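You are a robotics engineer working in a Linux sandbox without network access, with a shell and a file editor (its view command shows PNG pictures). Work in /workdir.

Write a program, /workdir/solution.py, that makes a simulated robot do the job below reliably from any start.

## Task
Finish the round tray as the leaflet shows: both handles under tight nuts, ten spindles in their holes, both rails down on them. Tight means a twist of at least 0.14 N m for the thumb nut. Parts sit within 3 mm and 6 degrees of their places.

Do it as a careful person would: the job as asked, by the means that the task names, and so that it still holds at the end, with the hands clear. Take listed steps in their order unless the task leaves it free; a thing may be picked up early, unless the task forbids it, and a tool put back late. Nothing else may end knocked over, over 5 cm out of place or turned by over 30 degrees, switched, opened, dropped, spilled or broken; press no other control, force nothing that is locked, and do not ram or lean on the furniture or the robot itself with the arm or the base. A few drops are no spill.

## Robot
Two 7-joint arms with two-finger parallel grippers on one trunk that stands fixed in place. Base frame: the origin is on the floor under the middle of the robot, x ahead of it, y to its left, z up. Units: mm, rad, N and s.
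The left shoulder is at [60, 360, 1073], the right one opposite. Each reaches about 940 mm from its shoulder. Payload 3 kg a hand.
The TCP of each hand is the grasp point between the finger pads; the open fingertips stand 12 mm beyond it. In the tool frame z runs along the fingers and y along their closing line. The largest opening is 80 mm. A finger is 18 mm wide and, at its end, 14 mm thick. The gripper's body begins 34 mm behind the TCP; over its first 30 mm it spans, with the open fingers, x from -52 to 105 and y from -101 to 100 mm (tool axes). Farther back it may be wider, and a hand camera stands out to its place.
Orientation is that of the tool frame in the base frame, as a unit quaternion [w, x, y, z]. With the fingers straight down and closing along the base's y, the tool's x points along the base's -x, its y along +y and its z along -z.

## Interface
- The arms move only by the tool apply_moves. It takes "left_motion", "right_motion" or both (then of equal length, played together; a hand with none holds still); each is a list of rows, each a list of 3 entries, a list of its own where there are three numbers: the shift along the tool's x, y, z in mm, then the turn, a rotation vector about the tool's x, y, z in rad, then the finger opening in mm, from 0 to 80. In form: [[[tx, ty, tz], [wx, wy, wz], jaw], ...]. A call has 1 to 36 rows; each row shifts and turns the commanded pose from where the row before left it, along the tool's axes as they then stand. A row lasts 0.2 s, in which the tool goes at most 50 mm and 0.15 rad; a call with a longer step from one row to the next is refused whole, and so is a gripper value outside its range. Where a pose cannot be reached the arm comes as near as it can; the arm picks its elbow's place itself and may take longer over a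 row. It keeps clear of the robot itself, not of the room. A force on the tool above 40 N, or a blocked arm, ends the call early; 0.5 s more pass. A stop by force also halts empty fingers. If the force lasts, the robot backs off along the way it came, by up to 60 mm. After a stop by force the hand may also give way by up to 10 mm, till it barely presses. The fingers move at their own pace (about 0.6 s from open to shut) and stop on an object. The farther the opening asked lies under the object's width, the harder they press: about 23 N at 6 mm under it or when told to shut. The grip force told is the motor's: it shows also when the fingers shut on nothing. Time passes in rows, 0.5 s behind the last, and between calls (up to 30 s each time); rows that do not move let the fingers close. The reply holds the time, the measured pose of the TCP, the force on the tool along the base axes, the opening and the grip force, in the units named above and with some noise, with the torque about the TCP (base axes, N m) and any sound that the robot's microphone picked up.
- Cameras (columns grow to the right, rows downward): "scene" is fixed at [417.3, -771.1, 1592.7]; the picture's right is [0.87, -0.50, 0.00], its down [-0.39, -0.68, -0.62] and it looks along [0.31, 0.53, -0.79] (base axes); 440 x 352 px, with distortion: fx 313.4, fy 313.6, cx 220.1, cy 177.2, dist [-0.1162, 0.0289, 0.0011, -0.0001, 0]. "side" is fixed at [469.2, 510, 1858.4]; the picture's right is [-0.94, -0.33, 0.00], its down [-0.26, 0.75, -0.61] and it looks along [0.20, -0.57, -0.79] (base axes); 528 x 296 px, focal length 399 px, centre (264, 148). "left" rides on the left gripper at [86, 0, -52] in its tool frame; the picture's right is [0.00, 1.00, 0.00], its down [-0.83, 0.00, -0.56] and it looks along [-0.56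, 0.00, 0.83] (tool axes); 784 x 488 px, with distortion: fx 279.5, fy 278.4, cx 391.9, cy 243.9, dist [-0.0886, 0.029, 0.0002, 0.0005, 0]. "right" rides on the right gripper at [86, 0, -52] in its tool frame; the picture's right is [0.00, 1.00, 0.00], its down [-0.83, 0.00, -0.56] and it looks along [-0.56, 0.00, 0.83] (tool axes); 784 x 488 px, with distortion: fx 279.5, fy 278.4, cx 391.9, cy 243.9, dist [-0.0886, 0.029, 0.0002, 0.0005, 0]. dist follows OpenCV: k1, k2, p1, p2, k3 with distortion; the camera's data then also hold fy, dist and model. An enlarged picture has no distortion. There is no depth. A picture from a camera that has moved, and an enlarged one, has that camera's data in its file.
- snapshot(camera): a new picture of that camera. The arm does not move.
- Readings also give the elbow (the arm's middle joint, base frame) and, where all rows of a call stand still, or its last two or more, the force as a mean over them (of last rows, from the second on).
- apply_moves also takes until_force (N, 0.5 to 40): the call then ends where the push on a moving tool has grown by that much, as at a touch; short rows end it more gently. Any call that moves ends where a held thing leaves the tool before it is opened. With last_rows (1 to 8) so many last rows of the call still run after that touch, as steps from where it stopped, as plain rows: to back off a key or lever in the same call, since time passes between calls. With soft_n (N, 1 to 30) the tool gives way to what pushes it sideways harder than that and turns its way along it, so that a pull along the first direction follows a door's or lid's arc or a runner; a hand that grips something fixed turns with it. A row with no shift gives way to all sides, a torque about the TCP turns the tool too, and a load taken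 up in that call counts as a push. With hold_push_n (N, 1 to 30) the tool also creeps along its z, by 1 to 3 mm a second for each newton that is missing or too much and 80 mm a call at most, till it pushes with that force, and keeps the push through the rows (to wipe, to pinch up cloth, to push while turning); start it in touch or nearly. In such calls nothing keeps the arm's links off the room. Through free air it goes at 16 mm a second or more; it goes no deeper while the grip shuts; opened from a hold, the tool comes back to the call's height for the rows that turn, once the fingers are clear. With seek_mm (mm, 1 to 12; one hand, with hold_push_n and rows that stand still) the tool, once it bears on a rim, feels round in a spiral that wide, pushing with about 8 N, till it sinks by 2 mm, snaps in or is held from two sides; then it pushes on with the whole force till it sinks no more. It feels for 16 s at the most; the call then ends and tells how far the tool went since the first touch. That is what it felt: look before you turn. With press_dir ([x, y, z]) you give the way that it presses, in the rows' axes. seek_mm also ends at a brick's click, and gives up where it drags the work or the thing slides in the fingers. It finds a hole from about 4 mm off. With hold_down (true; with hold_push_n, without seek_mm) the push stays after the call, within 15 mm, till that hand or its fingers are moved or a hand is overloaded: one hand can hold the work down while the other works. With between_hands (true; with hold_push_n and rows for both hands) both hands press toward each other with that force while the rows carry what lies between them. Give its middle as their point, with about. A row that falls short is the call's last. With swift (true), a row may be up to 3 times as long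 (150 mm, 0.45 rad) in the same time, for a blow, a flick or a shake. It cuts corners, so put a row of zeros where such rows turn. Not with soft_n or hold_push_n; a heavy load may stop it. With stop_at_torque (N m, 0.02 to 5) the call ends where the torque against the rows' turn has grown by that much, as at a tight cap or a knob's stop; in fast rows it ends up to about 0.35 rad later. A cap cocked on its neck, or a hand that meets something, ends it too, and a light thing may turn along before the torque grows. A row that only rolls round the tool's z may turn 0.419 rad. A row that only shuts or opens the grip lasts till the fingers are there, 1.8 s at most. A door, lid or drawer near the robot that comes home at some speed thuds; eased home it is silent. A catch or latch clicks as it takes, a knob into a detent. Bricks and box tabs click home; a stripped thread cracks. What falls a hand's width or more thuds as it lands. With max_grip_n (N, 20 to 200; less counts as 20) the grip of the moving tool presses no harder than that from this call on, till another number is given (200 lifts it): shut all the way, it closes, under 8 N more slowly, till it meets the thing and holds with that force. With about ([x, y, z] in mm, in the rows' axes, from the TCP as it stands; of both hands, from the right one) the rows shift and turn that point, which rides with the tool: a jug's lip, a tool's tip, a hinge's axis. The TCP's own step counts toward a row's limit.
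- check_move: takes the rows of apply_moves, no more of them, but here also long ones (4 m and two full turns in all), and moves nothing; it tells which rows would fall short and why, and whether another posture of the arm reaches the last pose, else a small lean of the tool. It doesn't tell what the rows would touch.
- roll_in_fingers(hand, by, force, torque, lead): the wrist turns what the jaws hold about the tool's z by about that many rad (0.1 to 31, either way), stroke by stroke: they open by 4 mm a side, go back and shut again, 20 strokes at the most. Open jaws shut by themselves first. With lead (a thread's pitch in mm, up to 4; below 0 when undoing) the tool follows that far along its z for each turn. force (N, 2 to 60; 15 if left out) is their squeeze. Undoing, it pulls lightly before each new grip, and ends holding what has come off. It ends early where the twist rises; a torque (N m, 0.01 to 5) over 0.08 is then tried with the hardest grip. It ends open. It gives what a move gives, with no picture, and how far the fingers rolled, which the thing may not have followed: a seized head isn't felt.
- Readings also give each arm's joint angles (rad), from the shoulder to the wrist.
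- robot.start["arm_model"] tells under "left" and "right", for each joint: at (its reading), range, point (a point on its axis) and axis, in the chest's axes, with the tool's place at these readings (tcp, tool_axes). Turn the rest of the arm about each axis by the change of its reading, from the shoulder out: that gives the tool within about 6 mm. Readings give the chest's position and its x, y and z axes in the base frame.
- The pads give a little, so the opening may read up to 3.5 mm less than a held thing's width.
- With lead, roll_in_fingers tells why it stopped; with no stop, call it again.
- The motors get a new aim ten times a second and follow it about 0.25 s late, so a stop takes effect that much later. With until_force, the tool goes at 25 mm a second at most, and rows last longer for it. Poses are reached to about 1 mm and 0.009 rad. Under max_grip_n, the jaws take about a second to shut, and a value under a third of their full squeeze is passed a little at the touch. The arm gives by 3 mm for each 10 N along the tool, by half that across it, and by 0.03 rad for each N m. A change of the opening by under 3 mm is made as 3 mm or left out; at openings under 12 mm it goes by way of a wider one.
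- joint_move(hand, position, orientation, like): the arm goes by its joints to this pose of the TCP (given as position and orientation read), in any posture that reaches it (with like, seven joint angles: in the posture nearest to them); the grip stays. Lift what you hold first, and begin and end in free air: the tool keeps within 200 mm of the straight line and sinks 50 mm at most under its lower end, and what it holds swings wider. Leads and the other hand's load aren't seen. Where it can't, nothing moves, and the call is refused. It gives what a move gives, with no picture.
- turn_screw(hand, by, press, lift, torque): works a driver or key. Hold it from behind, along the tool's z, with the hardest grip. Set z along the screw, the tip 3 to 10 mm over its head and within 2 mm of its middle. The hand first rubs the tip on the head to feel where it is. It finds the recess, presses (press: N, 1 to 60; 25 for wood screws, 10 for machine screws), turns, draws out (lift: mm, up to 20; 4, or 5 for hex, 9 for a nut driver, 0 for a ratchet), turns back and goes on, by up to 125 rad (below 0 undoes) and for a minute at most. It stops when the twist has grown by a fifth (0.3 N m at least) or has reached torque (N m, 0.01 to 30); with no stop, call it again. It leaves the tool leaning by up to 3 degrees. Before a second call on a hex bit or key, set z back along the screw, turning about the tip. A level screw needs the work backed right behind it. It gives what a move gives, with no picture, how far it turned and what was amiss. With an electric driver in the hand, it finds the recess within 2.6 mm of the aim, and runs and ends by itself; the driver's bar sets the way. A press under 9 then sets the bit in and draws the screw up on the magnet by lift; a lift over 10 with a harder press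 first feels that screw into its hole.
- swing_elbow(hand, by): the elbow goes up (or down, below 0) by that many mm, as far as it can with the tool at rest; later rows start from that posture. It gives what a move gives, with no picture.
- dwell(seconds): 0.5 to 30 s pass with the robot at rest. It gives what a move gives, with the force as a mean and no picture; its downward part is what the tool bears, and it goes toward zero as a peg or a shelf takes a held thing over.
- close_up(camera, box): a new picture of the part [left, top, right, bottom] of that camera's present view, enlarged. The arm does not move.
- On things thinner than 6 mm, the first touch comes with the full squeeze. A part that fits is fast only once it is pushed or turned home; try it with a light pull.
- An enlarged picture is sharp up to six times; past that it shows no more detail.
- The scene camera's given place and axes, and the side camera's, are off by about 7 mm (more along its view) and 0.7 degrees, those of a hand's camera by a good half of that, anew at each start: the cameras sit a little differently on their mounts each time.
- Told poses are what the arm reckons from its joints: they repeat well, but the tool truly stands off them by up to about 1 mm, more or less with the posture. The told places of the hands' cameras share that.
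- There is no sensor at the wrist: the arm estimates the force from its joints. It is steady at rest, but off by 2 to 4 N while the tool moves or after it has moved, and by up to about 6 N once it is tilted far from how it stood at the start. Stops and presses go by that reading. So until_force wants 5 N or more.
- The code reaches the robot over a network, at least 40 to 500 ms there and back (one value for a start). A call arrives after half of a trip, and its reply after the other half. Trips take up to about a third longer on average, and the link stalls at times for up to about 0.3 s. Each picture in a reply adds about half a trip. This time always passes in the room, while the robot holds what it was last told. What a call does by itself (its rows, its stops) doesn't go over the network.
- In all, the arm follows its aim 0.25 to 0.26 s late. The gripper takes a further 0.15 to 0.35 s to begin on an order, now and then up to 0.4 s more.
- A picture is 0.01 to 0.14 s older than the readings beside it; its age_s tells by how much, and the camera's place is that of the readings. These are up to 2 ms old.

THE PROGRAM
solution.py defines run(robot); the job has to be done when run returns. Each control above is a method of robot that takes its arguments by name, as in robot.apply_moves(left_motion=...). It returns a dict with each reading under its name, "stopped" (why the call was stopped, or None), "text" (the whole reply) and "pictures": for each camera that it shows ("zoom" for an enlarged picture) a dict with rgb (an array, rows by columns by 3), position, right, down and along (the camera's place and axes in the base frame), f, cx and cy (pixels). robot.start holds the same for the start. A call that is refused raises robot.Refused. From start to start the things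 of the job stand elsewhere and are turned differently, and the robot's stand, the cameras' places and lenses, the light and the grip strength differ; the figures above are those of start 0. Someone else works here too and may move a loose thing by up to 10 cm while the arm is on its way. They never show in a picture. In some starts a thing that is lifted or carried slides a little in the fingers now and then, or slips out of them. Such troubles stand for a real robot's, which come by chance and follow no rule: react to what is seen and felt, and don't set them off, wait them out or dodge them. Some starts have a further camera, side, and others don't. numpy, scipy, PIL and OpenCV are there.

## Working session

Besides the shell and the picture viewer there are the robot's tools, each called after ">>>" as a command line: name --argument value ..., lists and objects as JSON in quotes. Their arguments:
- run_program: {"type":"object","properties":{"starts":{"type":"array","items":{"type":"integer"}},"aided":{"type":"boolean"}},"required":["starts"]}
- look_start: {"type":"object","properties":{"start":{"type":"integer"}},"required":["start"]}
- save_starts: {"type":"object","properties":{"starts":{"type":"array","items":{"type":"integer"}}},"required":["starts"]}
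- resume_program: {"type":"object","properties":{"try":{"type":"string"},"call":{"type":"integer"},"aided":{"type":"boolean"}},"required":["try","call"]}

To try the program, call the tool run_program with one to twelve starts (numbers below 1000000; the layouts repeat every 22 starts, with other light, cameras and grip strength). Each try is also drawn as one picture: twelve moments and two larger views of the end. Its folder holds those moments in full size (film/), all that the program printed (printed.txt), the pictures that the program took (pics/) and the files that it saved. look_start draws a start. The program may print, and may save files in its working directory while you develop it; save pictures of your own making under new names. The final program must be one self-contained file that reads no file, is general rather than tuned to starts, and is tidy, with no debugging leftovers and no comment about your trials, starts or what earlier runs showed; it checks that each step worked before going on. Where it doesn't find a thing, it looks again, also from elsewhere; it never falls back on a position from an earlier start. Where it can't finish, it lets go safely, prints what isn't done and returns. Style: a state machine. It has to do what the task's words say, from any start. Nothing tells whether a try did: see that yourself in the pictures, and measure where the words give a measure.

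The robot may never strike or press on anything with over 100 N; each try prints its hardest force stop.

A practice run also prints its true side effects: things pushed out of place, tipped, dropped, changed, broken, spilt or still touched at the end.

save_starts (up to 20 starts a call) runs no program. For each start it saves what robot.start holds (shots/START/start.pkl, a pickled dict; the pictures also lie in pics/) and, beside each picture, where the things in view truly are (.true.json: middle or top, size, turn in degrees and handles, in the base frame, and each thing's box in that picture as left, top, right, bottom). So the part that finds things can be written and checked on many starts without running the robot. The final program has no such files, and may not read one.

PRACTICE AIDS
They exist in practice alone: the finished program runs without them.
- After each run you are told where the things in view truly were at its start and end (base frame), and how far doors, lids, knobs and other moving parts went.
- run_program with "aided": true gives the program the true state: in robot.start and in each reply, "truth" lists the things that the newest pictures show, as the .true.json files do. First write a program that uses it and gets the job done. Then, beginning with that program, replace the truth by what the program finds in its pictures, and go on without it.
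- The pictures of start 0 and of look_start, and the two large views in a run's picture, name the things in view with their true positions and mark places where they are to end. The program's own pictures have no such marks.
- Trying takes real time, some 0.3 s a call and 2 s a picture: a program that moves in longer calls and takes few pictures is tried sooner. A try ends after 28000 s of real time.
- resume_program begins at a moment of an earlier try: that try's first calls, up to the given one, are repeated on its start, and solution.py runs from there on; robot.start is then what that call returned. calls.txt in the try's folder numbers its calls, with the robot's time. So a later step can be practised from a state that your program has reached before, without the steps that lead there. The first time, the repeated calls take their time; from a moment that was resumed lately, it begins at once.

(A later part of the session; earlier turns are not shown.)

>>> run_program --starts '[67,68,69,70,71,72,73,74,75,76,77,78]' --aided false

```text
start 67: the program ran to its end; ended at 2345 s after 982 calls; force stops 0; side effects: none; picture: runs/053_start67/film.png
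truly, at the start (base frame, mm): rose tray board middle [765.0, -265.0, 747.0], turned -90.0 degrees; spindle middle [870.0, 100.0, 758.0], turned -90.0 degrees; spindle middle [870.0, 35.0, 758.0], turned -90.0 degrees; spindle middle [870.0, -30.0, 758.0], turned -90.0 degrees; spindle middle [815.0, 100.0, 758.0], turned -90.0 degrees; spindle middle [815.0, 35.0, 758.0], turned -90.0 degrees; spindle middle [815.0, -30.0, 758.0], turned -90.0 degrees; spindle middle [760.0, 100.0, 758.0], turned -90.0 degrees; spindle middle [760.0, 35.0, 758.0], turned -90.0 degrees; spindle middle [760.0, -30.0, 758.0], turned -90.0 degrees; spindle middle [705.0, 100.0, 758.0], turned -90.0 degrees; curved rail middle [720.0, -502.0, 736.0], turned 8.0 degrees; bow handle middle [734.0, -609.0, 748.0], turned -82.0 degrees; curved rail middle [727.0, -554.0, 736.0], turned 8.0 degrees; bow handle middle [740.0, -654.0, 748.0], turned -82.0 degrees; thumb nut middle [652.0, 110.0, 739.0], turned 0.0 degrees
truly, at the end (base frame, mm): rose tray board middle [739.0, -264.0, 747.0], turned -91.0 degrees; spindle middle [871.0, -316.0, 777.0], turned 133.0 degrees; spindle middle [882.0, -268.0, 777.0], turned 163.0 degrees; spindle middle [851.0, -175.0, 777.0], turned -122.0 degrees; spindle middle [874.0, -219.0, 777.0], turned 163.0 degrees; spindle middle [627.0, -354.0, 777.0], turned 148.0 degrees; spindle middle [606.0, -212.0, 777.0], turned -107.0 degrees; spindle middle [632.0, -169.0, 777.0], turned -107.0 degrees; spindle middle [846.0, -359.0, 777.0], turned 143.0 degrees; spindle middle [603.0, -310.0, 777.0], turned -122.0 degrees; spindle middle [596.0, -260.0, 777.0], turned -107.0 degrees; curved rail middle [863.0, -267.0, 801.0], turned -92.0 degrees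; bow handle middle [742.0, -143.0, 779.0], turned 88.0 degrees; curved rail middle [614.0, -261.0, 801.0], turned 89.0 degrees; bow handle middle [736.0, -387.0, 779.0], turned -91.0 degrees; thumb nut middle [794.0, -388.0, 773.0], turned -41.0 degrees
The tray is finished.

start 68: the program ran to its end; ended at 1596 s after 871 calls; force stops 0; side effects: none; picture: runs/053_start68/film.png
truly, at the start (base frame, mm): rose tray board middle [752.0, -269.0, 747.0], turned -91.0 degrees; spindle middle [870.0, 105.0, 758.0], turned -92.0 degrees; spindle middle [867.0, 40.0, 758.0], turned -92.0 degrees; spindle middle [865.0, -25.0, 758.0], turned -92.0 degrees; spindle middle [815.0, 107.0, 758.0], turned -92.0 degrees; spindle middle [812.0, 42.0, 758.0], turned -92.0 degrees; spindle middle [810.0, -23.0, 758.0], turned -92.0 degrees; spindle middle [760.0, 110.0, 758.0], turned -92.0 degrees; spindle middle [757.0, 45.0, 758.0], turned -92.0 degrees; spindle middle [755.0, -20.0, 758.0], turned -92.0 degrees; spindle middle [705.0, 112.0, 758.0], turned -92.0 degrees; curved rail middle [720.0, -509.0, 736.0], turned -1.0 degrees; bow handle middle [719.0, -617.0, 748.0], turned -91.0 degrees; curved rail middle [719.0, -561.0, 736.0], turned -1.0 degrees; bow handle middle [718.0, -662.0, 748.0], turned -91.0 degrees; thumb nut middle [653.0, 124.0, 739.0], turned -2.0 degrees
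truly, at the end (base frame, mm): rose tray board middle [724.0, -263.0, 747.0], turned -95.0 degrees; spindle middle [853.0, -324.0, 777.0], turned 143.0 degrees; spindle middle [867.0, -276.0, 777.0], turned 143.0 degrees; spindle middle [842.0, -182.0, 777.0], turned -115.0 degrees; spindle middle [863.0, -227.0, 777.0], turned 136.0 degrees; spindle middle [606.0, -344.0, 777.0], turned 141.0 degrees; spindle middle [595.0, -201.0, 777.0], turned -126.0 degrees; spindle middle [624.0, -161.0, 777.0], turned -114.0 degrees; spindle middle [824.0, -365.0, 777.0], turned 129.0 degrees; spindle middle [586.0, -299.0, 777.0], turned -113.0 degrees; spindle middle [582.0, -249.0, 777.0], turned -114.0 degrees; curved rail middle [848.0, -275.0, 801.0], turned -95.0 degrees; bow handle middle [736.0, -142.0, 779.0], turned 85.0 degrees; curved rail middle [599.0, -251.0, 801.0], turned 85.0 degrees; bow handle middle [714.0, -385.0, 779.0], turned -96.0 degrees; thumb nut middle [771.0, -390.0, 773.0], turned -49.0 degrees
The tray is finished.

start 69: the program ran to its end; ended at 2384 s after 1383 calls; force stops 0; side effects: none; picture: runs/053_start69/film.png
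truly, at the start (base frame, mm): rose tray board middle [772.0, -266.0, 747.0], turned -93.0 degrees; spindle middle [870.0, 100.0, 758.0], turned -90.0 degrees; spindle middle [870.0, 35.0, 758.0], turned -90.0 degrees; spindle middle [870.0, -30.0, 758.0], turned -90.0 degrees; spindle middle [815.0, 100.0, 758.0], turned -90.0 degrees; spindle middle [815.0, 35.0, 758.0], turned -90.0 degrees; spindle middle [815.0, -30.0, 758.0], turned -90.0 degrees; spindle middle [760.0, 100.0, 758.0], turned -90.0 degrees; spindle middle [760.0, 35.0, 758.0], turned -90.0 degrees; spindle middle [760.0, -30.0, 758.0], turned -90.0 degrees; spindle middle [705.0, 100.0, 758.0], turned -90.0 degrees; curved rail middle [773.0, -496.0, 736.0], turned 2.0 degrees; bow handle middle [777.0, -603.0, 748.0], turned -88.0 degrees; curved rail middle [775.0, -548.0, 736.0], turned 2.0 degrees; bow handle middle [778.0, -648.0, 748.0], turned -88.0 degrees; thumb nut middle [652.0, 110.0, 739.0], turned 0.0 degrees
truly, at the end (base frame, mm): rose tray board middle [769.0, -264.0, 747.0], turned -93.0 degrees; spindle middle [870.0, 100.0, 758.0], turned -90.0 degrees; spindle middle [870.0, 35.0, 758.0], turned -90.0 degrees; spindle middle [870.0, -30.0, 758.0], turned -90.0 degrees; spindle middle [815.0, 100.0, 758.0], turned -90.0 degrees; spindle middle [815.0, 35.0, 758.0], turned -90.0 degrees; spindle middle [815.0, -30.0, 758.0], turned -90.0 degrees; spindle middle [760.0, 100.0, 758.0], turned -90.0 degrees; spindle middle [760.0, 35.0, 758.0], turned -90.0 degrees; spindle middle [760.0, -30.0, 758.0], turned -90.0 degrees; spindle middle [705.0, 100.0, 758.0], turned -90.0 degrees; curved rail middle [773.0, -496.0, 736.0], turned 2.0 degrees; bow handle middle [776.0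, -143.0, 779.0], turned 87.0 degrees; curved rail middle [775.0, -548.0, 736.0], turned 2.0 degrees; bow handle middle [762.0, -385.0, 779.0], turned -93.0 degrees; thumb nut middle [652.0, 110.0, 739.0], turned 0.0 degrees
Not done: near right nut, far left nut, far right nut, far spindle 1, far spindle 2, far spindle 3, far spindle 4, far spindle 5, far rail, near spindle 1, near spindle 2, near spindle 3, near spindle 4, near spindle 5, near rail.

start 70: the program ran to its end; ended at 1663 s after 828 calls; force stops 0; side effects: none; picture: runs/053_start70/film.png
truly, at the start (base frame, mm): rose tray board middle [757.0, -264.0, 747.0], turned -95.0 degrees; spindle middle [870.0, 100.0, 758.0], turned -90.0 degrees; spindle middle [870.0, 35.0, 758.0], turned -90.0 degrees; spindle middle [870.0, -30.0, 758.0], turned -90.0 degrees; spindle middle [815.0, 100.0, 758.0], turned -90.0 degrees; spindle middle [815.0, 35.0, 758.0], turned -90.0 degrees; spindle middle [815.0, -30.0, 758.0], turned -90.0 degrees; spindle middle [760.0, 100.0, 758.0], turned -90.0 degrees; spindle middle [760.0, 35.0, 758.0], turned -90.0 degrees; spindle middle [760.0, -30.0, 758.0], turned -90.0 degrees; spindle middle [705.0, 100.0, 758.0], turned -90.0 degrees; curved rail middle [765.0, -497.0, 736.0], turned 0.0 degrees; bow handle middle [765.0, -605.0, 748.0], turned -90.0 degrees; curved rail middle [765.0, -549.0, 736.0], turned 0.0 degrees; bow handle middle [765.0, -650.0, 748.0], turned -90.0 degrees; thumb nut middle [652.0, 110.0, 739.0], turned 0.0 degrees
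truly, at the end (base frame, mm): rose tray board middle [744.0, -281.0, 747.0], turned -95.0 degrees; spindle middle [873.0, -342.0, 777.0], turned 158.0 degrees; spindle middle [887.0, -293.0, 777.0], turned 130.0 degrees; spindle middle [861.0, -199.0, 777.0], turned -111.0 degrees; spindle middle [882.0, -244.0, 777.0], turned 160.0 degrees; spindle middle [627.0, -362.0, 777.0], turned 144.0 degrees; spindle middle [615.0, -220.0, 777.0], turned -111.0 degrees; spindle middle [644.0, -179.0, 777.0], turned -111.0 degrees; spindle middle [845.0, -382.0, 777.0], turned 160.0 degrees; spindle middle [606.0, -317.0, 777.0], turned -126.0 degrees; spindle middle [601.0, -268.0, 777.0], turned -112.0 degrees; curved rail middle [868.0, -292.0, 801.0], turned -96.0 degrees; bow handle middle [756.0, -160.0, 779.0], turned 85.0 degrees; curved rail middle [624.0, -313.0, 801.0], turned 105.0 degrees; bow handle middle [734.0, -402.0, 779.0], turned -95.0 degrees; thumb nut middle [791.0, -407.0, 773.0], turned -48.0 degrees
The tray is finished.

start 71: the program ran to its end; ended at 1698 s after 869 calls; force stops 0; side effects: none; picture: runs/053_start71/film.png
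truly, at the start (base frame, mm): rose tray board middle [767.0, -246.0, 747.0], turned -91.0 degrees; spindle middle [870.0, 108.0, 758.0], turned -90.0 degrees; spindle middle [871.0, 43.0, 758.0], turned -90.0 degrees; spindle middle [871.0, -22.0, 758.0], turned -90.0 degrees; spindle middle [815.0, 107.0, 758.0], turned -90.0 degrees; spindle middle [816.0, 42.0, 758.0], turned -90.0 degrees; spindle middle [816.0, -23.0, 758.0], turned -90.0 degrees; spindle middle [760.0, 107.0, 758.0], turned -90.0 degrees; spindle middle [761.0, 42.0, 758.0], turned -90.0 degrees; spindle middle [761.0, -23.0, 758.0], turned -90.0 degrees; spindle middle [705.0, 107.0, 758.0], turned -90.0 degrees; curved rail middle [753.0, -507.0, 736.0], turned -12.0 degrees; bow handle middle [731.0, -613.0, 748.0], turned -102.0 degrees; curved rail middle [743.0, -558.0, 736.0], turned -12.0 degrees; bow handle middle [722.0, -657.0, 748.0], turned -102.0 degrees; thumb nut middle [652.0, 116.0, 739.0], turned 0.0 degrees
truly, at the end (base frame, mm): rose tray board middle [751.0, -241.0, 747.0], turned -93.0 degrees; spindle middle [883.0, -296.0, 777.0], turned 147.0 degrees; spindle middle [894.0, -248.0, 777.0], turned 147.0 degrees; spindle middle [864.0, -154.0, 777.0], turned -106.0 degrees; spindle middle [887.0, -198.0, 777.0], turned 162.0 degrees; spindle middle [637.0, -327.0, 777.0], turned 148.0 degrees; spindle middle [619.0, -186.0, 777.0], turned -107.0 degrees; spindle middle [646.0, -144.0, 777.0], turned -106.0 degrees; spindle middle [855.0, -338.0, 777.0], turned 162.0 degrees; spindle middle [614.0, -283.0, 777.0], turned -122.0 degrees; spindle middle [608.0, -234.0, 777.0], turned -108.0 degrees; curved rail middle [875.0, -247.0, 801.0], turned -93.0 degrees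; bow handle middle [757.0, -120.0, 779.0], turned 87.0 degrees; curved rail middle [627.0, -235.0, 801.0], turned 87.0 degrees; bow handle middle [745.0, -362.0, 779.0], turned -93.0 degrees; thumb nut middle [803.0, -365.0, 773.0], turned -50.0 degrees
The tray is finished.

start 72: the program ran to its end; ended at 3048 s after 1522 calls; force stops 0; side effects: gt rail1 on the floor; picture: runs/053_start72/film.png
truly, at the start (base frame, mm): rose tray board middle [747.0, -260.0, 747.0], turned -93.0 degrees; spindle middle [870.0, 100.0, 758.0], turned -90.0 degrees; spindle middle [870.0, 35.0, 758.0], turned -90.0 degrees; spindle middle [870.0, -30.0, 758.0], turned -90.0 degrees; spindle middle [815.0, 100.0, 758.0], turned -90.0 degrees; spindle middle [815.0, 35.0, 758.0], turned -90.0 degrees; spindle middle [815.0, -30.0, 758.0], turned -90.0 degrees; spindle middle [760.0, 100.0, 758.0], turned -90.0 degrees; spindle middle [760.0, 35.0, 758.0], turned -90.0 degrees; spindle middle [760.0, -30.0, 758.0], turned -90.0 degrees; spindle middle [705.0, 100.0, 758.0], turned -90.0 degrees; curved rail middle [776.0, -501.0, 736.0], turned -5.0 degrees; bow handle middle [767.0, -609.0, 748.0], turned -95.0 degrees; curved rail middle [771.0, -553.0, 736.0], turned -5.0 degrees; bow handle middle [763.0, -653.0, 748.0], turned -95.0 degrees; thumb nut middle [652.0, 110.0, 739.0], turned 0.0 degrees
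truly, at the end (base frame, mm): rose tray board middle [734.0, -315.0, 747.0], turned -92.0 degrees; spindle middle [867.0, -369.0, 777.0], turned 151.0 degrees; spindle middle [877.0, -321.0, 777.0], turned 148.0 degrees; spindle middle [847.0, -228.0, 777.0], turned -106.0 degrees; spindle middle [870.0, -272.0, 777.0], turned 163.0 degrees; spindle middle [621.0, -403.0, 777.0], turned 136.0 degrees; spindle middle [599.0, -359.0, 777.0], turned -165.0 degrees; spindle middle [628.0, -219.0, 777.0], turned -108.0 degrees; spindle middle [841.0, -411.0, 777.0], turned -149.0 degrees; spindle middle [602.0, -261.0, 777.0], turned -91.0 degrees; spindle middle [592.0, -310.0, 777.0], turned -110.0 degrees; curved rail middle [859.0, -320.0, 801.0], turned -92.0 degrees; bow handle middle [740.0, -194.0, 779.0], turned 88.0 degrees; curved rail middle [308.0, -98.0, 7.0], turned 41.0 degrees; bow handle middle [730.0, -436.0, 779.0], turned -92.0 degrees; thumb nut middle [788.0, -440.0, 773.0], turned -46.0 degrees
Not done: near rail.

start 73: the program ran to its end; ended at 1718 s after 858 calls; force stops 0; side effects: none; picture: runs/053_start73/film.png
truly, at the start (base frame, mm): rose tray board middle [762.0, -270.0, 747.0], turned -92.0 degrees; spindle middle [867.0, 103.0, 758.0], turned -91.0 degrees; spindle middle [866.0, 38.0, 758.0], turned -91.0 degrees; spindle middle [865.0, -27.0, 758.0], turned -91.0 degrees; spindle middle [812.0, 103.0, 758.0], turned -91.0 degrees; spindle middle [811.0, 38.0, 758.0], turned -91.0 degrees; spindle middle [810.0, -27.0, 758.0], turned -91.0 degrees; spindle middle [757.0, 104.0, 758.0], turned -91.0 degrees; spindle middle [756.0, 39.0, 758.0], turned -91.0 degrees; spindle middle [755.0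, -26.0, 758.0], turned -91.0 degrees; spindle middle [702.0, 105.0, 758.0], turned -91.0 degrees; curved rail middle [757.0, -505.0, 736.0], turned 4.0 degrees; bow handle middle [765.0, -612.0, 748.0], turned -86.0 degrees; curved rail middle [761.0, -557.0, 736.0], turned 4.0 degrees; bow handle middle [768.0, -657.0, 748.0], turned -86.0 degrees; thumb nut middle [649.0, 115.0, 739.0], turned -1.0 degrees
truly, at the end (base frame, mm): rose tray board middle [746.0, -272.0, 747.0], turned -95.0 degrees; spindle middle [876.0, -332.0, 777.0], turned 129.0 degrees; spindle middle [888.0, -284.0, 777.0], turned 175.0 degrees; spindle middle [862.0, -189.0, 777.0], turned -111.0 degrees; spindle middle [884.0, -234.0, 777.0], turned 158.0 degrees; spindle middle [629.0, -355.0, 777.0], turned 143.0 degrees; spindle middle [616.0, -213.0, 777.0], turned -112.0 degrees; spindle middle [644.0, -172.0, 777.0], turned -112.0 degrees; spindle middle [847.0, -373.0, 777.0], turned 140.0 degrees; spindle middle [608.0, -310.0, 777.0], turned -126.0 degrees; spindle middle [603.0, -261.0, 777.0], turned -112.0 degrees; curved rail middle [870.0, -282.0, 801.0], turned -95.0 degrees; bow handle middle [755.0, -151.0, 779.0], turned 85.0 degrees; curved rail middle [622.0, -263.0, 801.0], turned 85.0 degrees; bow handle middle [737.0, -393.0, 779.0], turned -94.0 degrees; thumb nut middle [794.0, -398.0, 773.0], turned -44.0 degrees
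The tray is finished.

start 74: the program ran to its end; ended at 2753 s after 1204 calls; force stops 3, the hardest at 55 N; side effects: gt spindle4 on the floor; picture: runs/053_start74/film.png
truly, at the start (base frame, mm): rose tray board middle [768.0, -271.0, 747.0], turned -92.0 degrees; spindle middle [866.0, 98.0, 758.0], turned -87.0 degrees; spindle middle [869.0, 34.0, 758.0], turned -87.0 degrees; spindle middle [872.0, -31.0, 758.0], turned -87.0 degrees; spindle middle [811.0, 96.0, 758.0], turned -87.0 degrees; spindle middle [814.0, 31.0, 758.0], turned -87.0 degrees; spindle middle [817.0, -34.0, 758.0], turned -87.0 degrees; spindle middle [756.0, 93.0, 758.0], turned -87.0 degrees; spindle middle [759.0, 28.0, 758.0], turned -87.0 degrees; spindle middle [762.0, -37.0, 758.0], turned -87.0 degrees; spindle middle [701.0, 91.0, 758.0], turned -87.0 degrees; curved rail middle [779.0, -500.0, 736.0], turned -1.0 degrees; bow handle middle [777.0, -608.0, 748.0], turned -91.0 degrees; curved rail middle [778.0, -552.0, 736.0], turned -1.0 degrees; bow handle middle [777.0, -653.0, 748.0], turned -91.0 degrees; thumb nut middle [648.0, 98.0, 739.0], turned 3.0 degrees
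truly, at the end (base frame, mm): rose tray board middle [758.0, -265.0, 747.0], turned -79.0 degrees; spindle middle [899.0, -287.0, 777.0], turned 143.0 degrees; spindle middle [898.0, -237.0, 777.0], turned -32.0 degrees; spindle middle [847.0, -154.0, 777.0], turned -92.0 degrees; spindle middle [880.0, -191.0, 777.0], turned 109.0 degrees; spindle middle [487.0, -525.0, 8.0], turned -158.0 degrees; spindle middle [616.0, -244.0, 777.0], turned -95.0 degrees; spindle middle [632.0, -101.0, 728.0], turned 104.0 degrees; spindle middle [883.0, -334.0, 777.0], turned 146.0 degrees; spindle middle [761.0, -289.0, 768.0], turned -88.0 degrees; spindle middle [593.0, -298.0, 757.0], turned 102.0 degrees; curved rail middle [880.0, -241.0, 801.0], turned -79.0 degrees; bow handle middle [734.0, -147.0, 779.0], turned 101.0 degrees; curved rail middle [777.0, -569.0, 736.0], turned -1.0 degrees; bow handle middle [782.0, -385.0, 779.0], turned -78.0 degrees; thumb nut middle [838.0, -374.0, 773.0], turned -31.0 degrees
Not done: near spindle 3, near spindle 4, near rail.

start 75: the program ran to its end; ended at 1671 s after 835 calls; force stops 0; side effects: none; picture: runs/053_start75/film.png
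truly, at the start (base frame, mm): rose tray board middle [747.0, -255.0, 747.0], turned -91.0 degrees; spindle middle [870.0, 100.0, 758.0], turned -90.0 degrees; spindle middle [870.0, 35.0, 758.0], turned -90.0 degrees; spindle middle [870.0, -30.0, 758.0], turned -90.0 degrees; spindle middle [815.0, 100.0, 758.0], turned -90.0 degrees; spindle middle [815.0, 35.0, 758.0], turned -90.0 degrees; spindle middle [815.0, -30.0, 758.0], turned -90.0 degrees; spindle middle [760.0, 100.0, 758.0], turned -90.0 degrees; spindle middle [760.0, 35.0, 758.0], turned -90.0 degrees; spindle middle [760.0, -30.0, 758.0], turned -90.0 degrees; spindle middle [705.0, 100.0, 758.0], turned -90.0 degrees; curved rail middle [760.0, -493.0, 736.0], turned 6.0 degrees; bow handle middle [772.0, -600.0, 748.0], turned -84.0 degrees; curved rail middle [766.0, -545.0, 736.0], turned 6.0 degrees; bow handle middle [776.0, -645.0, 748.0], turned -84.0 degrees; thumb nut middle [652.0, 110.0, 739.0], turned 0.0 degrees
truly, at the end (base frame, mm): rose tray board middle [740.0, -262.0, 747.0], turned -93.0 degrees; spindle middle [871.0, -319.0, 777.0], turned 147.0 degrees; spindle middle [882.0, -271.0, 777.0], turned 132.0 degrees; spindle middle [854.0, -177.0, 777.0], turned -109.0 degrees; spindle middle [876.0, -221.0, 777.0], turned 145.0 degrees; spindle middle [625.0, -348.0, 777.0], turned 134.0 degrees; spindle middle [608.0, -206.0, 777.0], turned -107.0 degrees; spindle middle [635.0, -164.0, 777.0], turned -109.0 degrees; spindle middle [843.0, -361.0, 777.0], turned 132.0 degrees; spindle middle [603.0, -304.0, 777.0], turned -113.0 degrees; spindle middle [597.0, -254.0, 777.0], turned -110.0 degrees; curved rail middle [864.0, -270.0, 801.0], turned -93.0 degrees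; bow handle middle [747.0, -142.0, 779.0], turned 87.0 degrees; curved rail middle [615.0, -255.0, 801.0], turned 87.0 degrees; bow handle middle [732.0, -383.0, 779.0], turned -93.0 degrees; thumb nut middle [790.0, -388.0, 773.0], turned -42.0 degrees
The tray is finished.

start 76: the program ran to its end; ended at 2242 s after 1145 calls; force stops 0; side effects: none; picture: runs/053_start76/film.png
truly, at the start (base frame, mm): rose tray board middle [768.0, -259.0, 747.0], turned -87.0 degrees; spindle middle [870.0, 100.0, 758.0], turned -90.0 degrees; spindle middle [870.0, 35.0, 758.0], turned -90.0 degrees; spindle middle [870.0, -30.0, 758.0], turned -90.0 degrees; spindle middle [815.0, 100.0, 758.0], turned -90.0 degrees; spindle middle [815.0, 35.0, 758.0], turned -90.0 degrees; spindle middle [815.0, -30.0, 758.0], turned -90.0 degrees; spindle middle [760.0, 100.0, 758.0], turned -90.0 degrees; spindle middle [760.0, 35.0, 758.0], turned -90.0 degrees; spindle middle [760.0, -30.0, 758.0], turned -90.0 degrees; spindle middle [705.0, 100.0, 758.0], turned -90.0 degrees; curved rail middle [756.0, -494.0, 736.0], turned -2.0 degrees; bow handle middle [752.0, -601.0, 748.0], turned -92.0 degrees; curved rail middle [754.0, -546.0, 736.0], turned -2.0 degrees; bow handle middle [750.0, -646.0, 748.0], turned -92.0 degrees; thumb nut middle [652.0, 110.0, 739.0], turned 0.0 degrees
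truly, at the end (base frame, mm): rose tray board middle [740.0, -315.0, 747.0], turned -82.0 degrees; spindle middle [803.0, 186.0, 728.0], turned -130.0 degrees; spindle middle [880.0, -344.0, 777.0], turned 137.0 degrees; spindle middle [865.0, -247.0, 777.0], turned -97.0 degrees; spindle middle [881.0, -294.0, 777.0], turned -171.0 degrees; spindle middle [614.0, -382.0, 777.0], turned 158.0 degrees; spindle middle [618.0, -240.0, 777.0], turned -110.0 degrees; spindle middle [834.0, -208.0, 777.0], turned -96.0 degrees; spindle middle [861.0, -390.0, 777.0], turned 134.0 degrees; spindle middle [598.0, -336.0, 777.0], turned -83.0 degrees; spindle middle [599.0, -286.0, 777.0], turned -76.0 degrees; curved rail middle [863.0, -297.0, 801.0], turned -82.0 degrees; bow handle middle [722.0, -195.0, 779.0], turned 98.0 degrees; curved rail middle [754.0, -546.0, 736.0], turned -2.0 degrees; bow handle middle [757.0, -435.0, 779.0], turned -82.0 degrees; thumb nut middle [814.0, -427.0, 773.0], turned -37.0 degrees
Not done: near spindle 5, near rail.

start 77: the program ran to its end; ended at 2149 s after 1212 calls; force stops 0; side effects: none; picture: runs/053_start77/film.png
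truly, at the start (base frame, mm): rose tray board middle [745.0, -261.0, 747.0], turned -93.0 degrees; spindle middle [870.0, 100.0, 758.0], turned -90.0 degrees; spindle middle [870.0, 35.0, 758.0], turned -90.0 degrees; spindle middle [870.0, -30.0, 758.0], turned -90.0 degrees; spindle middle [815.0, 100.0, 758.0], turned -90.0 degrees; spindle middle [815.0, 35.0, 758.0], turned -90.0 degrees; spindle middle [815.0, -30.0, 758.0], turned -90.0 degrees; spindle middle [760.0, 100.0, 758.0], turned -90.0 degrees; spindle middle [760.0, 35.0, 758.0], turned -90.0 degrees; spindle middle [760.0, -30.0, 758.0], turned -90.0 degrees; spindle middle [705.0, 100.0, 758.0], turned -90.0 degrees; curved rail middle [761.0, -493.0, 736.0], turned 1.0 degrees; bow handle middle [763.0, -601.0, 748.0], turned -89.0 degrees; curved rail middle [762.0, -545.0, 736.0], turned 1.0 degrees; bow handle middle [765.0, -646.0, 748.0], turned -89.0 degrees; thumb nut middle [652.0, 110.0, 739.0], turned 0.0 degrees
truly, at the end (base frame, mm): rose tray board middle [726.0, -253.0, 747.0], turned -97.0 degrees; spindle middle [853.0, -316.0, 777.0], turned 143.0 degrees; spindle middle [867.0, -269.0, 777.0], turned 143.0 degrees; spindle middle [845.0, -173.0, 777.0], turned -112.0 degrees; spindle middle [864.0, -220.0, 777.0], turned 158.0 degrees; spindle middle [606.0, -332.0, 777.0], turned 157.0 degrees; spindle middle [598.0, -189.0, 777.0], turned -106.0 degrees; spindle middle [627.0, -149.0, 777.0], turned 98.0 degrees; spindle middle [824.0, -357.0, 777.0], turned 143.0 degrees; spindle middle [586.0, -286.0, 777.0], turned -112.0 degrees; spindle middle [584.0, -236.0, 777.0], turned -115.0 degrees; curved rail middle [849.0, -267.0, 801.0], turned -97.0 degrees; bow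 handle middle [740.0, -132.0, 779.0], turned 83.0 degrees; curved rail middle [602.0, -239.0, 801.0], turned 84.0 degrees; bow handle middle [712.0, -373.0, 779.0], turned -97.0 degrees; thumb nut middle [769.0, -380.0, 773.0], turned -51.0 degrees
The tray is finished.

start 78: the program ran to its end; ended at 1914 s after 1007 calls; force stops 0; side effects: none; picture: runs/053_start78/film.png
truly, at the start (base frame, mm): rose tray board middle [762.0, -266.0, 747.0], turned -85.0 degrees; spindle middle [870.0, 100.0, 758.0], turned -90.0 degrees; spindle middle [870.0, 35.0, 758.0], turned -90.0 degrees; spindle middle [870.0, -30.0, 758.0], turned -90.0 degrees; spindle middle [815.0, 100.0, 758.0], turned -90.0 degrees; spindle middle [815.0, 35.0, 758.0], turned -90.0 degrees; spindle middle [815.0, -30.0, 758.0], turned -90.0 degrees; spindle middle [760.0, 100.0, 758.0], turned -90.0 degrees; spindle middle [760.0, 35.0, 758.0], turned -90.0 degrees; spindle middle [760.0, -30.0, 758.0], turned -90.0 degrees; spindle middle [705.0, 100.0, 758.0], turned -90.0 degrees; curved rail middle [741.0, -502.0, 736.0], turned 2.0 degrees; bow handle middle [744.0, -609.0, 748.0], turned -88.0 degrees; curved rail middle [743.0, -554.0, 736.0], turned 2.0 degrees; bow handle middle [745.0, -654.0, 748.0], turned -88.0 degrees; thumb nut middle [652.0, 110.0, 739.0], turned 0.0 degrees
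truly, at the end (base frame, mm): rose tray board middle [756.0, -278.0, 747.0], turned -87.0 degrees; spindle middle [893.0, -320.0, 777.0], turned 151.0 degrees; spindle middle [900.0, -270.0, 777.0], turned 152.0 degrees; spindle middle [861.0, -180.0, 777.0], turned -102.0 degrees; spindle middle [888.0, -222.0, 777.0], turned 152.0 degrees; spindle middle [652.0, -376.0, 777.0], turned 136.0 degrees; spindle middle [620.0, -236.0, 777.0], turned -70.0 degrees; spindle middle [642.0, -192.0, 777.0], turned -103.0 degrees; spindle middle [871.0, -364.0, 777.0], turned 153.0 degrees; spindle middle [625.0, -334.0, 777.0], turned -99.0 degrees; spindle middle [614.0, -286.0, 777.0], turned -124.0 degrees; curved rail middle [881.0, -271.0, 801.0], turned -87.0 degrees; bow handle middle [751.0, -157.0, 779.0], turned 93.0 degrees; curved rail middle [632.0, -285.0, 801.0], turned 93.0 degrees; bow handle middle [764.0, -399.0, 779.0], turned -87.0 degrees; thumb nut middle [821.0, -397.0, 773.0], turned -41.0 degrees
The tray is finished.
```

```bash
cd /workdir && ls runs/053_start70 && head -5 runs/053_start70/calls.txt | cut -c1-250 && tail -45 runs/053_start70/calls.txt | cut -c1-220; cat /tmp/v.py; cat dev/off.py; cat dev/debug.py
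```

```text
calls.txt
film
film.png
pics
printed.txt
solution.py
1 3.2 s apply_moves
2 5.5 s apply_moves
3 5.8 s snapshot
4 8.8 s apply_moves
5 9.0 s snapshot
784 1579.3 s snapshot
785 1579.6 s close_up
786 1581.6 s apply_moves
787 1584.6 s apply_moves
788 1587.3 s apply_moves
789 1587.5 s snapshot
790 1587.8 s close_up
791 1589.1 s apply_moves
792 1590.6 s apply_moves
793 1592.1 s apply_moves
794 1593.8 s apply_moves
795 1594.0 s snapshot
796 1595.5 s apply_moves
797 1601.8 s apply_moves
798 1602.0 s snapshot
799 1607.2 s apply_moves
800 1607.5 s snapshot
801 1609.0 s apply_moves
802 1611.3 s apply_moves
803 1612.8 s apply_moves
804 1614.6 s apply_moves
805 1616.4 s apply_moves
806 1620.8 s apply_moves
807 1621.0 s snapshot
808 1624.1 s apply_moves
809 1624.3 s snapshot
810 1627.4 s apply_moves
811 1630.3 s apply_moves
812 1631.6 s apply_moves
813 1631.8 s snapshot
814 1634.0 s apply_moves
815 1635.5 s apply_moves
816 1637.0 s apply_moves
817 1638.8 s apply_moves
818 1639.0 s snapshot
819 1640.3 s apply_moves
820 1644.4 s apply_moves
821 1644.6 s snapshot
822 1648.6 s apply_moves
823 1648.9 s snapshot
824 1652.9 s apply_moves
825 1653.1 s snapshot
826 1657.1 s apply_moves
827 1657.3 s snapshot
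828 1663.2 s apply_moves
import sys
exec(open('/workdir/dev/off.py').read())
run=sys.argv[1]; calls=list(map(int,sys.argv[2:])); P=run_pics(run)
ims=[cv2.imread(P[c]) for c in calls]; ims=[cv2.resize(i,(784,488)) for i in ims]
if len(ims)%2: ims.append(0*ims[0])
cv2.imwrite('/tmp/a.png',np.vstack([np.hstack(ims[i:i+2]) for i in range(0,len(ims),2)]))
import pickle,time,glob,sys
for f in ('1_geometry','2_vision','3_parts'): exec(open(f'/workdir/dev/src/{f}.py').read())
np.set_printoptions(precision=2,suppress=True,linewidth=220)
def load(s):
    log,tr=pickle.load(open(f'/workdir/runs/022_start{s}/views.pkl','rb'))
    return [View(l[1],np.zeros(6),l[3]) for l in log],tr
def six(T): o=offset(np.eye(4),T); return np.r_[o[:3],np.degrees(o[3:])]
def draw(view,items,up=1):
    img=cv2.resize(view.rgb[:,:,::-1].astype(np.uint8),None,fx=up,fy=up,interpolation=cv2.INTER_CUBIC)
    for shape,where in items:
        p,n,t=outline(view,shape,where)
        for u,v in (view.project(carry(where,p))+.5)*up-.5: cv2.circle(img,(int(u*16),int(v*16)),14,(0,255,0),-1,cv2.LINE_AA,4)
    return img
for f in ('4_arm','5_job'): exec(open(f'/workdir/dev/src/{f}.py').read())
import json,re,os
_d=open('/workdir/dev/debug.py').read(); exec(_d[_d.index('def _pack'):_d.index('_ff = Job')])
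def run_pics(run):
    """call number -> picture file"""
    calls=[int(l.split()[0]) for l in open(f'/workdir/runs/{run}/calls.txt') if re.search('snapshot|close_up',l)]
    files=sorted((f for f in glob.glob(f'/workdir/runs/{run}/pics/*.png') if not os.path.basename(f).startswith('000')),key=lambda f:int(os.path.basename(f).split('_')[0]))
    return dict(zip(calls[len(calls)-len(files):],files))
def width_at(run,call):
    w=80
    for l in open(f'/workdir/runs/{run}/debug.txt'):
        m=re.match(r'\s+#(\d+) .* w ([\d.]+)',l)
        if m and int(m[1])<call: w=float(m[2])
    return w
def job_at(run,call):
    st=pickle.load(open(f'/workdir/runs/{run}/states.pkl','rb')); k=max(c for c in st if c<=call)
    class Rb: start=pickle.load(open('/workdir/shots/1/start.pkl','rb'))
    J=Job(Rb); _unpack(J,st[k][1]); return J
def view_at(run,call,J):
    f=run_pics(run)[call]; p=json.load(open(f[:-4]+'.json')); p['rgb']=cv2.imread(f)[:,:,::-1]
    return View(p,J.mount,width_at(run,call))


# ======== dev only
import pickle, time, traceback, sys
np.set_printoptions(precision=2, suppress=True, linewidth=250)
_log = open('debug.txt', 'w'); _n = dict(calls=0, clock=0, pics=0, truth=None, t0=time.process_time())
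def say(*a): print(*a, file=_log, flush=True)
def six(T): o = offset(np.eye(4), T); return np.r_[o[:3], np.degrees(o[3:])]
class Spy:
    def __init__(s, r): s._r = r; s.start = r.start; s.Refused = r.Refused
    def __getattr__(s, name):
        f = getattr(s._r, name)
        def call(**kw):
            rep = f(**kw); _n['calls'] += 1
            if 'clock' in rep: _n['clock'] = rep['clock']
            if rep.get('truth'): _n['truth'] = rep['truth']
            if name in ('snapshot', 'close_up'): say(f"  #{_n['calls']} {name}")
            elif 'right_position' in rep:
                w, x, y, z = rep['right_orientation']; T = pose(Rotation.from_quat([x, y, z, w]).as_matrix(), rep['right_position']); yaw, lean = yaw_and_lean(T)
                extra = [l for l in rep['text'].split('\n') if l and not l.startswith(('left_', 'right_', 'chest', 'clock', 'right joints', 'left joints', 'stopped in'))]
                say(f"  #{_n['calls']} t{rep['clock']:.0f} {name[:5]} n{len(kw.get('right_motion', []))}", T[:3, 3].round(1), 'y%.2f' % yaw, lean, 'f', np.array(rep['right_ft_force']), 'w', rep['right_width'], ('g%.0f' % rep['right_grip_force']) if rep['right_grip_force'] > 5 else '', ('STOP ' + rep['stopped'][:150]) if rep['stopped'] else '', extra or '')
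            return rep
        return call
_fit = fit
def fit(views, shape, guess, spread, reach=3.0, hiders=(), about=None, play=None):
    T, sh = _fit(views, shape, guess, spread, reach, hiders, about, play)
    name = next((k.name + ('-held' if about is not None else '') for k in KINDS if shape is k.shape or shape is k.held), 'tray')
    if name == 'tray' and not np.any(spread): say(f'       marks {sh:.2f}')
    elif sys._getframe(2).f_code.co_name != 'find' and sys._getframe(1).f_code.co_name not in ('fit_fallen', '<listcomp>', 'find_cocked') and sys._getframe(3).f_code.co_name != 'review':
        say(f'     fit {name} v{len(views)} r{reach} {sh:.2f}', T[:3, 3].round(1), 'd', np.r_[(T - guess)[:3, 3], np.degrees(Rotation.from_matrix(T[:3, :3] @ guess[:3, :3].T).as_rotvec())].round(1))
    return T, sh
def _pack(job):
    def enc(v):
        if isinstance(v, Part): return ('P', v.kind.name, v.pose, job.loose.index(v) if v in job.loose else -1)
        if isinstance(v, Plan): return ('L', v.cost, vars(v.grip), v.start, None if v.seat is None else job.seats.index(v.seat), v.goal)
        if isinstance(v, Seat): return ('S', job.seats.index(v))
        return v
    d = {k: enc(v) for k, v in vars(job).items() if k not in ('robot', 'arm', 'seats', 'loose', 'rows')}
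    return d, [{k: v for k, v in vars(s).items() if k != 'kind'} for s in job.seats], [{**vars(p), 'kind': p.kind.name} for p in job.loose], job.arm.jaw
def _unpack(job, packed):
    d, seats, loose, jaw = packed; K = {k.name: k for k in KINDS}
    for s, v in zip(job.seats, seats): vars(s).update(v)
    job.loose = [Part(**{**p, 'kind': K[p['kind']]}) for p in loose]; job.arm.jaw = jaw
    for k, v in d.items():
        if isinstance(v, tuple) and v and isinstance(v[0], str) and v[0] == 'L': v = Plan(v[1], Grip(**v[2]), v[3], None if v[4] is None else job.seats[v[4]], v[5])
        elif isinstance(v, tuple) and v and isinstance(v[0], str): v = job.seats[v[1]] if v[0] == 'S' else job.loose[v[3]] if v[3] >= 0 else Part(K[v[1]], v[2])
        setattr(job, k, v)
_ff = Job.fit_fallen if 'Spy' in globals() else None
def _fit_fallen(self, views, kind, guess):
    sh, T = _ff(self, views, kind, guess)
    if sh > kind.sure - 0.2: say(f"     fallen {kind.name} {'zoom' if views[0].focal[0] > 290 else 'wide'} {sh:.2f}", kind.middle(T).round(1), 'tilt %.0f' % np.degrees(tilt(T)))
    return sh, T
if _ff: Job.fit_fallen = _fit_fallen
RESUME = None
STOP_AFTER = None
def HOOK(job, state): return state
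def run(robot):
    job = Job(Spy(robot)); state = State.PARK_LEFT; states = {}
    if RESUME:
        name, packed, _n['calls'] = pickle.loads(RESUME); _unpack(job, packed); state = State[name]
    try:
        while state is not None:
            state = HOOK(job, state)
            if state is None: break
            states[_n['calls']] = (state.name, pickle.loads(pickle.dumps(_pack(job))), _n['calls']); pickle.dump(states, open('states.pkl', 'wb'))
            say(f"== {state.name} call {_n['calls']} t{_n['clock']:.0f} cpu{time.process_time() - _n['t0']:.0f}", job.seat.name if job.seat else '', f'try{job.seat.tries}' if job.seat else '')
            new = getattr(job, state.name.lower())()
            if state is State.LEAVE: break
            if state is State.SEARCH: say('   loose', ' '.join(f"{p.kind.name[0]}({p.at[0]:.0f},{p.at[1]:.0f},{p.at[2]:.0f}{'' if abs(p.pose[2,2])>.99 else ' t%.0f' % np.degrees(tilt(p.pose))})" for p in job.loose))
            if state is State.CHOOSE and new is State.PICK:
                P = job.plan; a = P.start @ P.grip.tool; b = (P.goal if P.seat is None else job.tray @ P.seat.place @ P.goal) @ P.grip.tool
                say('   plan', job.part.kind.name, 'cost %.1f w%.0f' % (P.cost, P.grip.width), a[:3, 3].round(), 'y%.2f' % yaw_and_lean(a)[0], yaw_and_lean(a)[1], '->', P.seat.name if P.seat else 'stage t%.0f' % np.degrees(tilt(P.goal)), b[:3, 3].round(), 'y%.2f' % yaw_and_lean(b)[0], yaw_and_lean(b)[1])
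            state = new
    except Exception:
        say(traceback.format_exc()); print(traceback.format_exc()[-600:])
```

View /workdir/runs/053_start70/film.png

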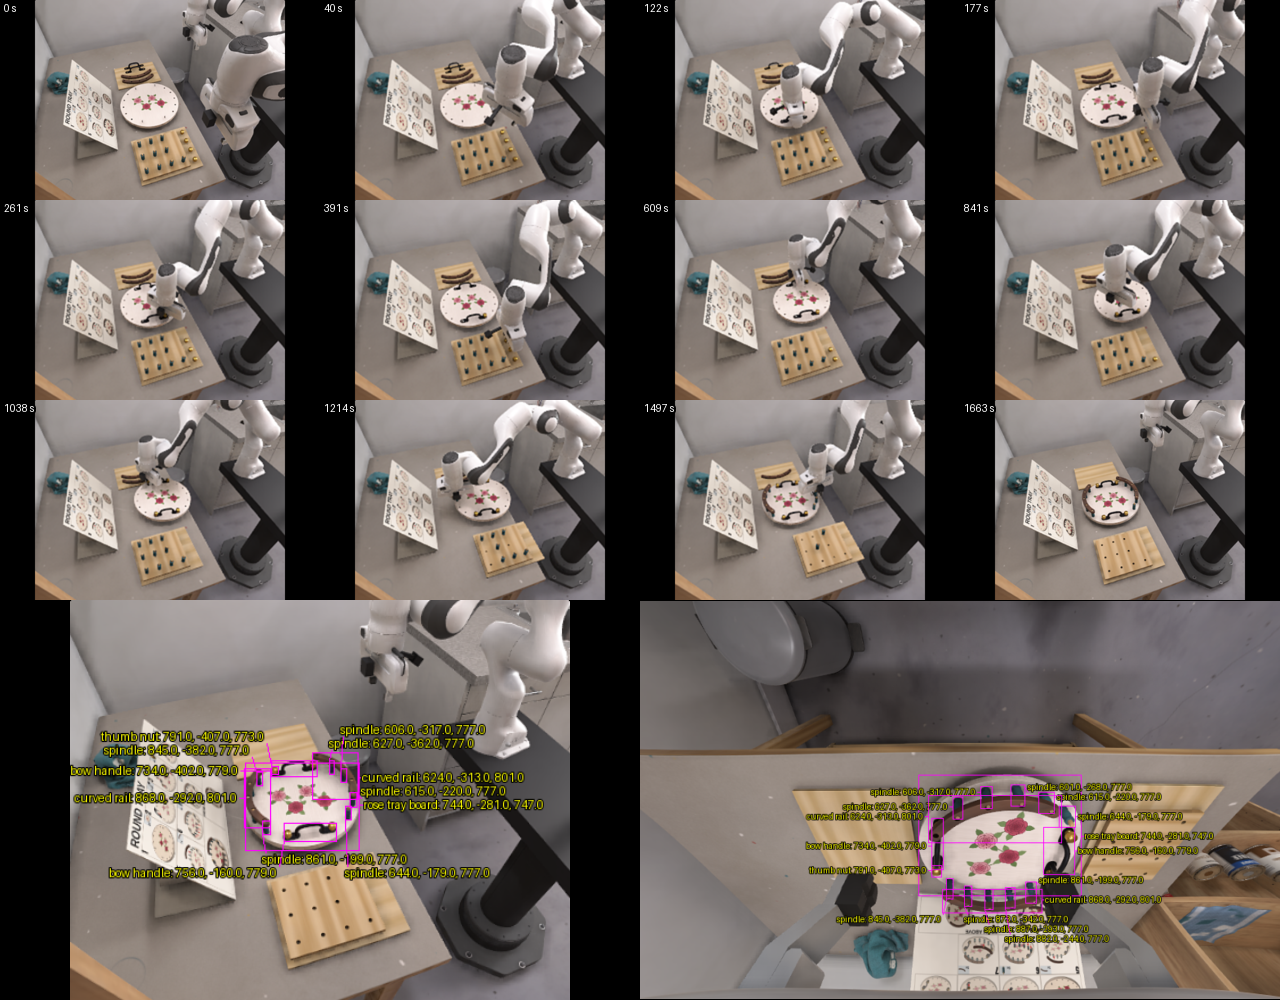

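```bash
cd /workdir && python3 /tmp/v.py 053_start70 798 800 807 809 813 818
```

```text
(no output)
```

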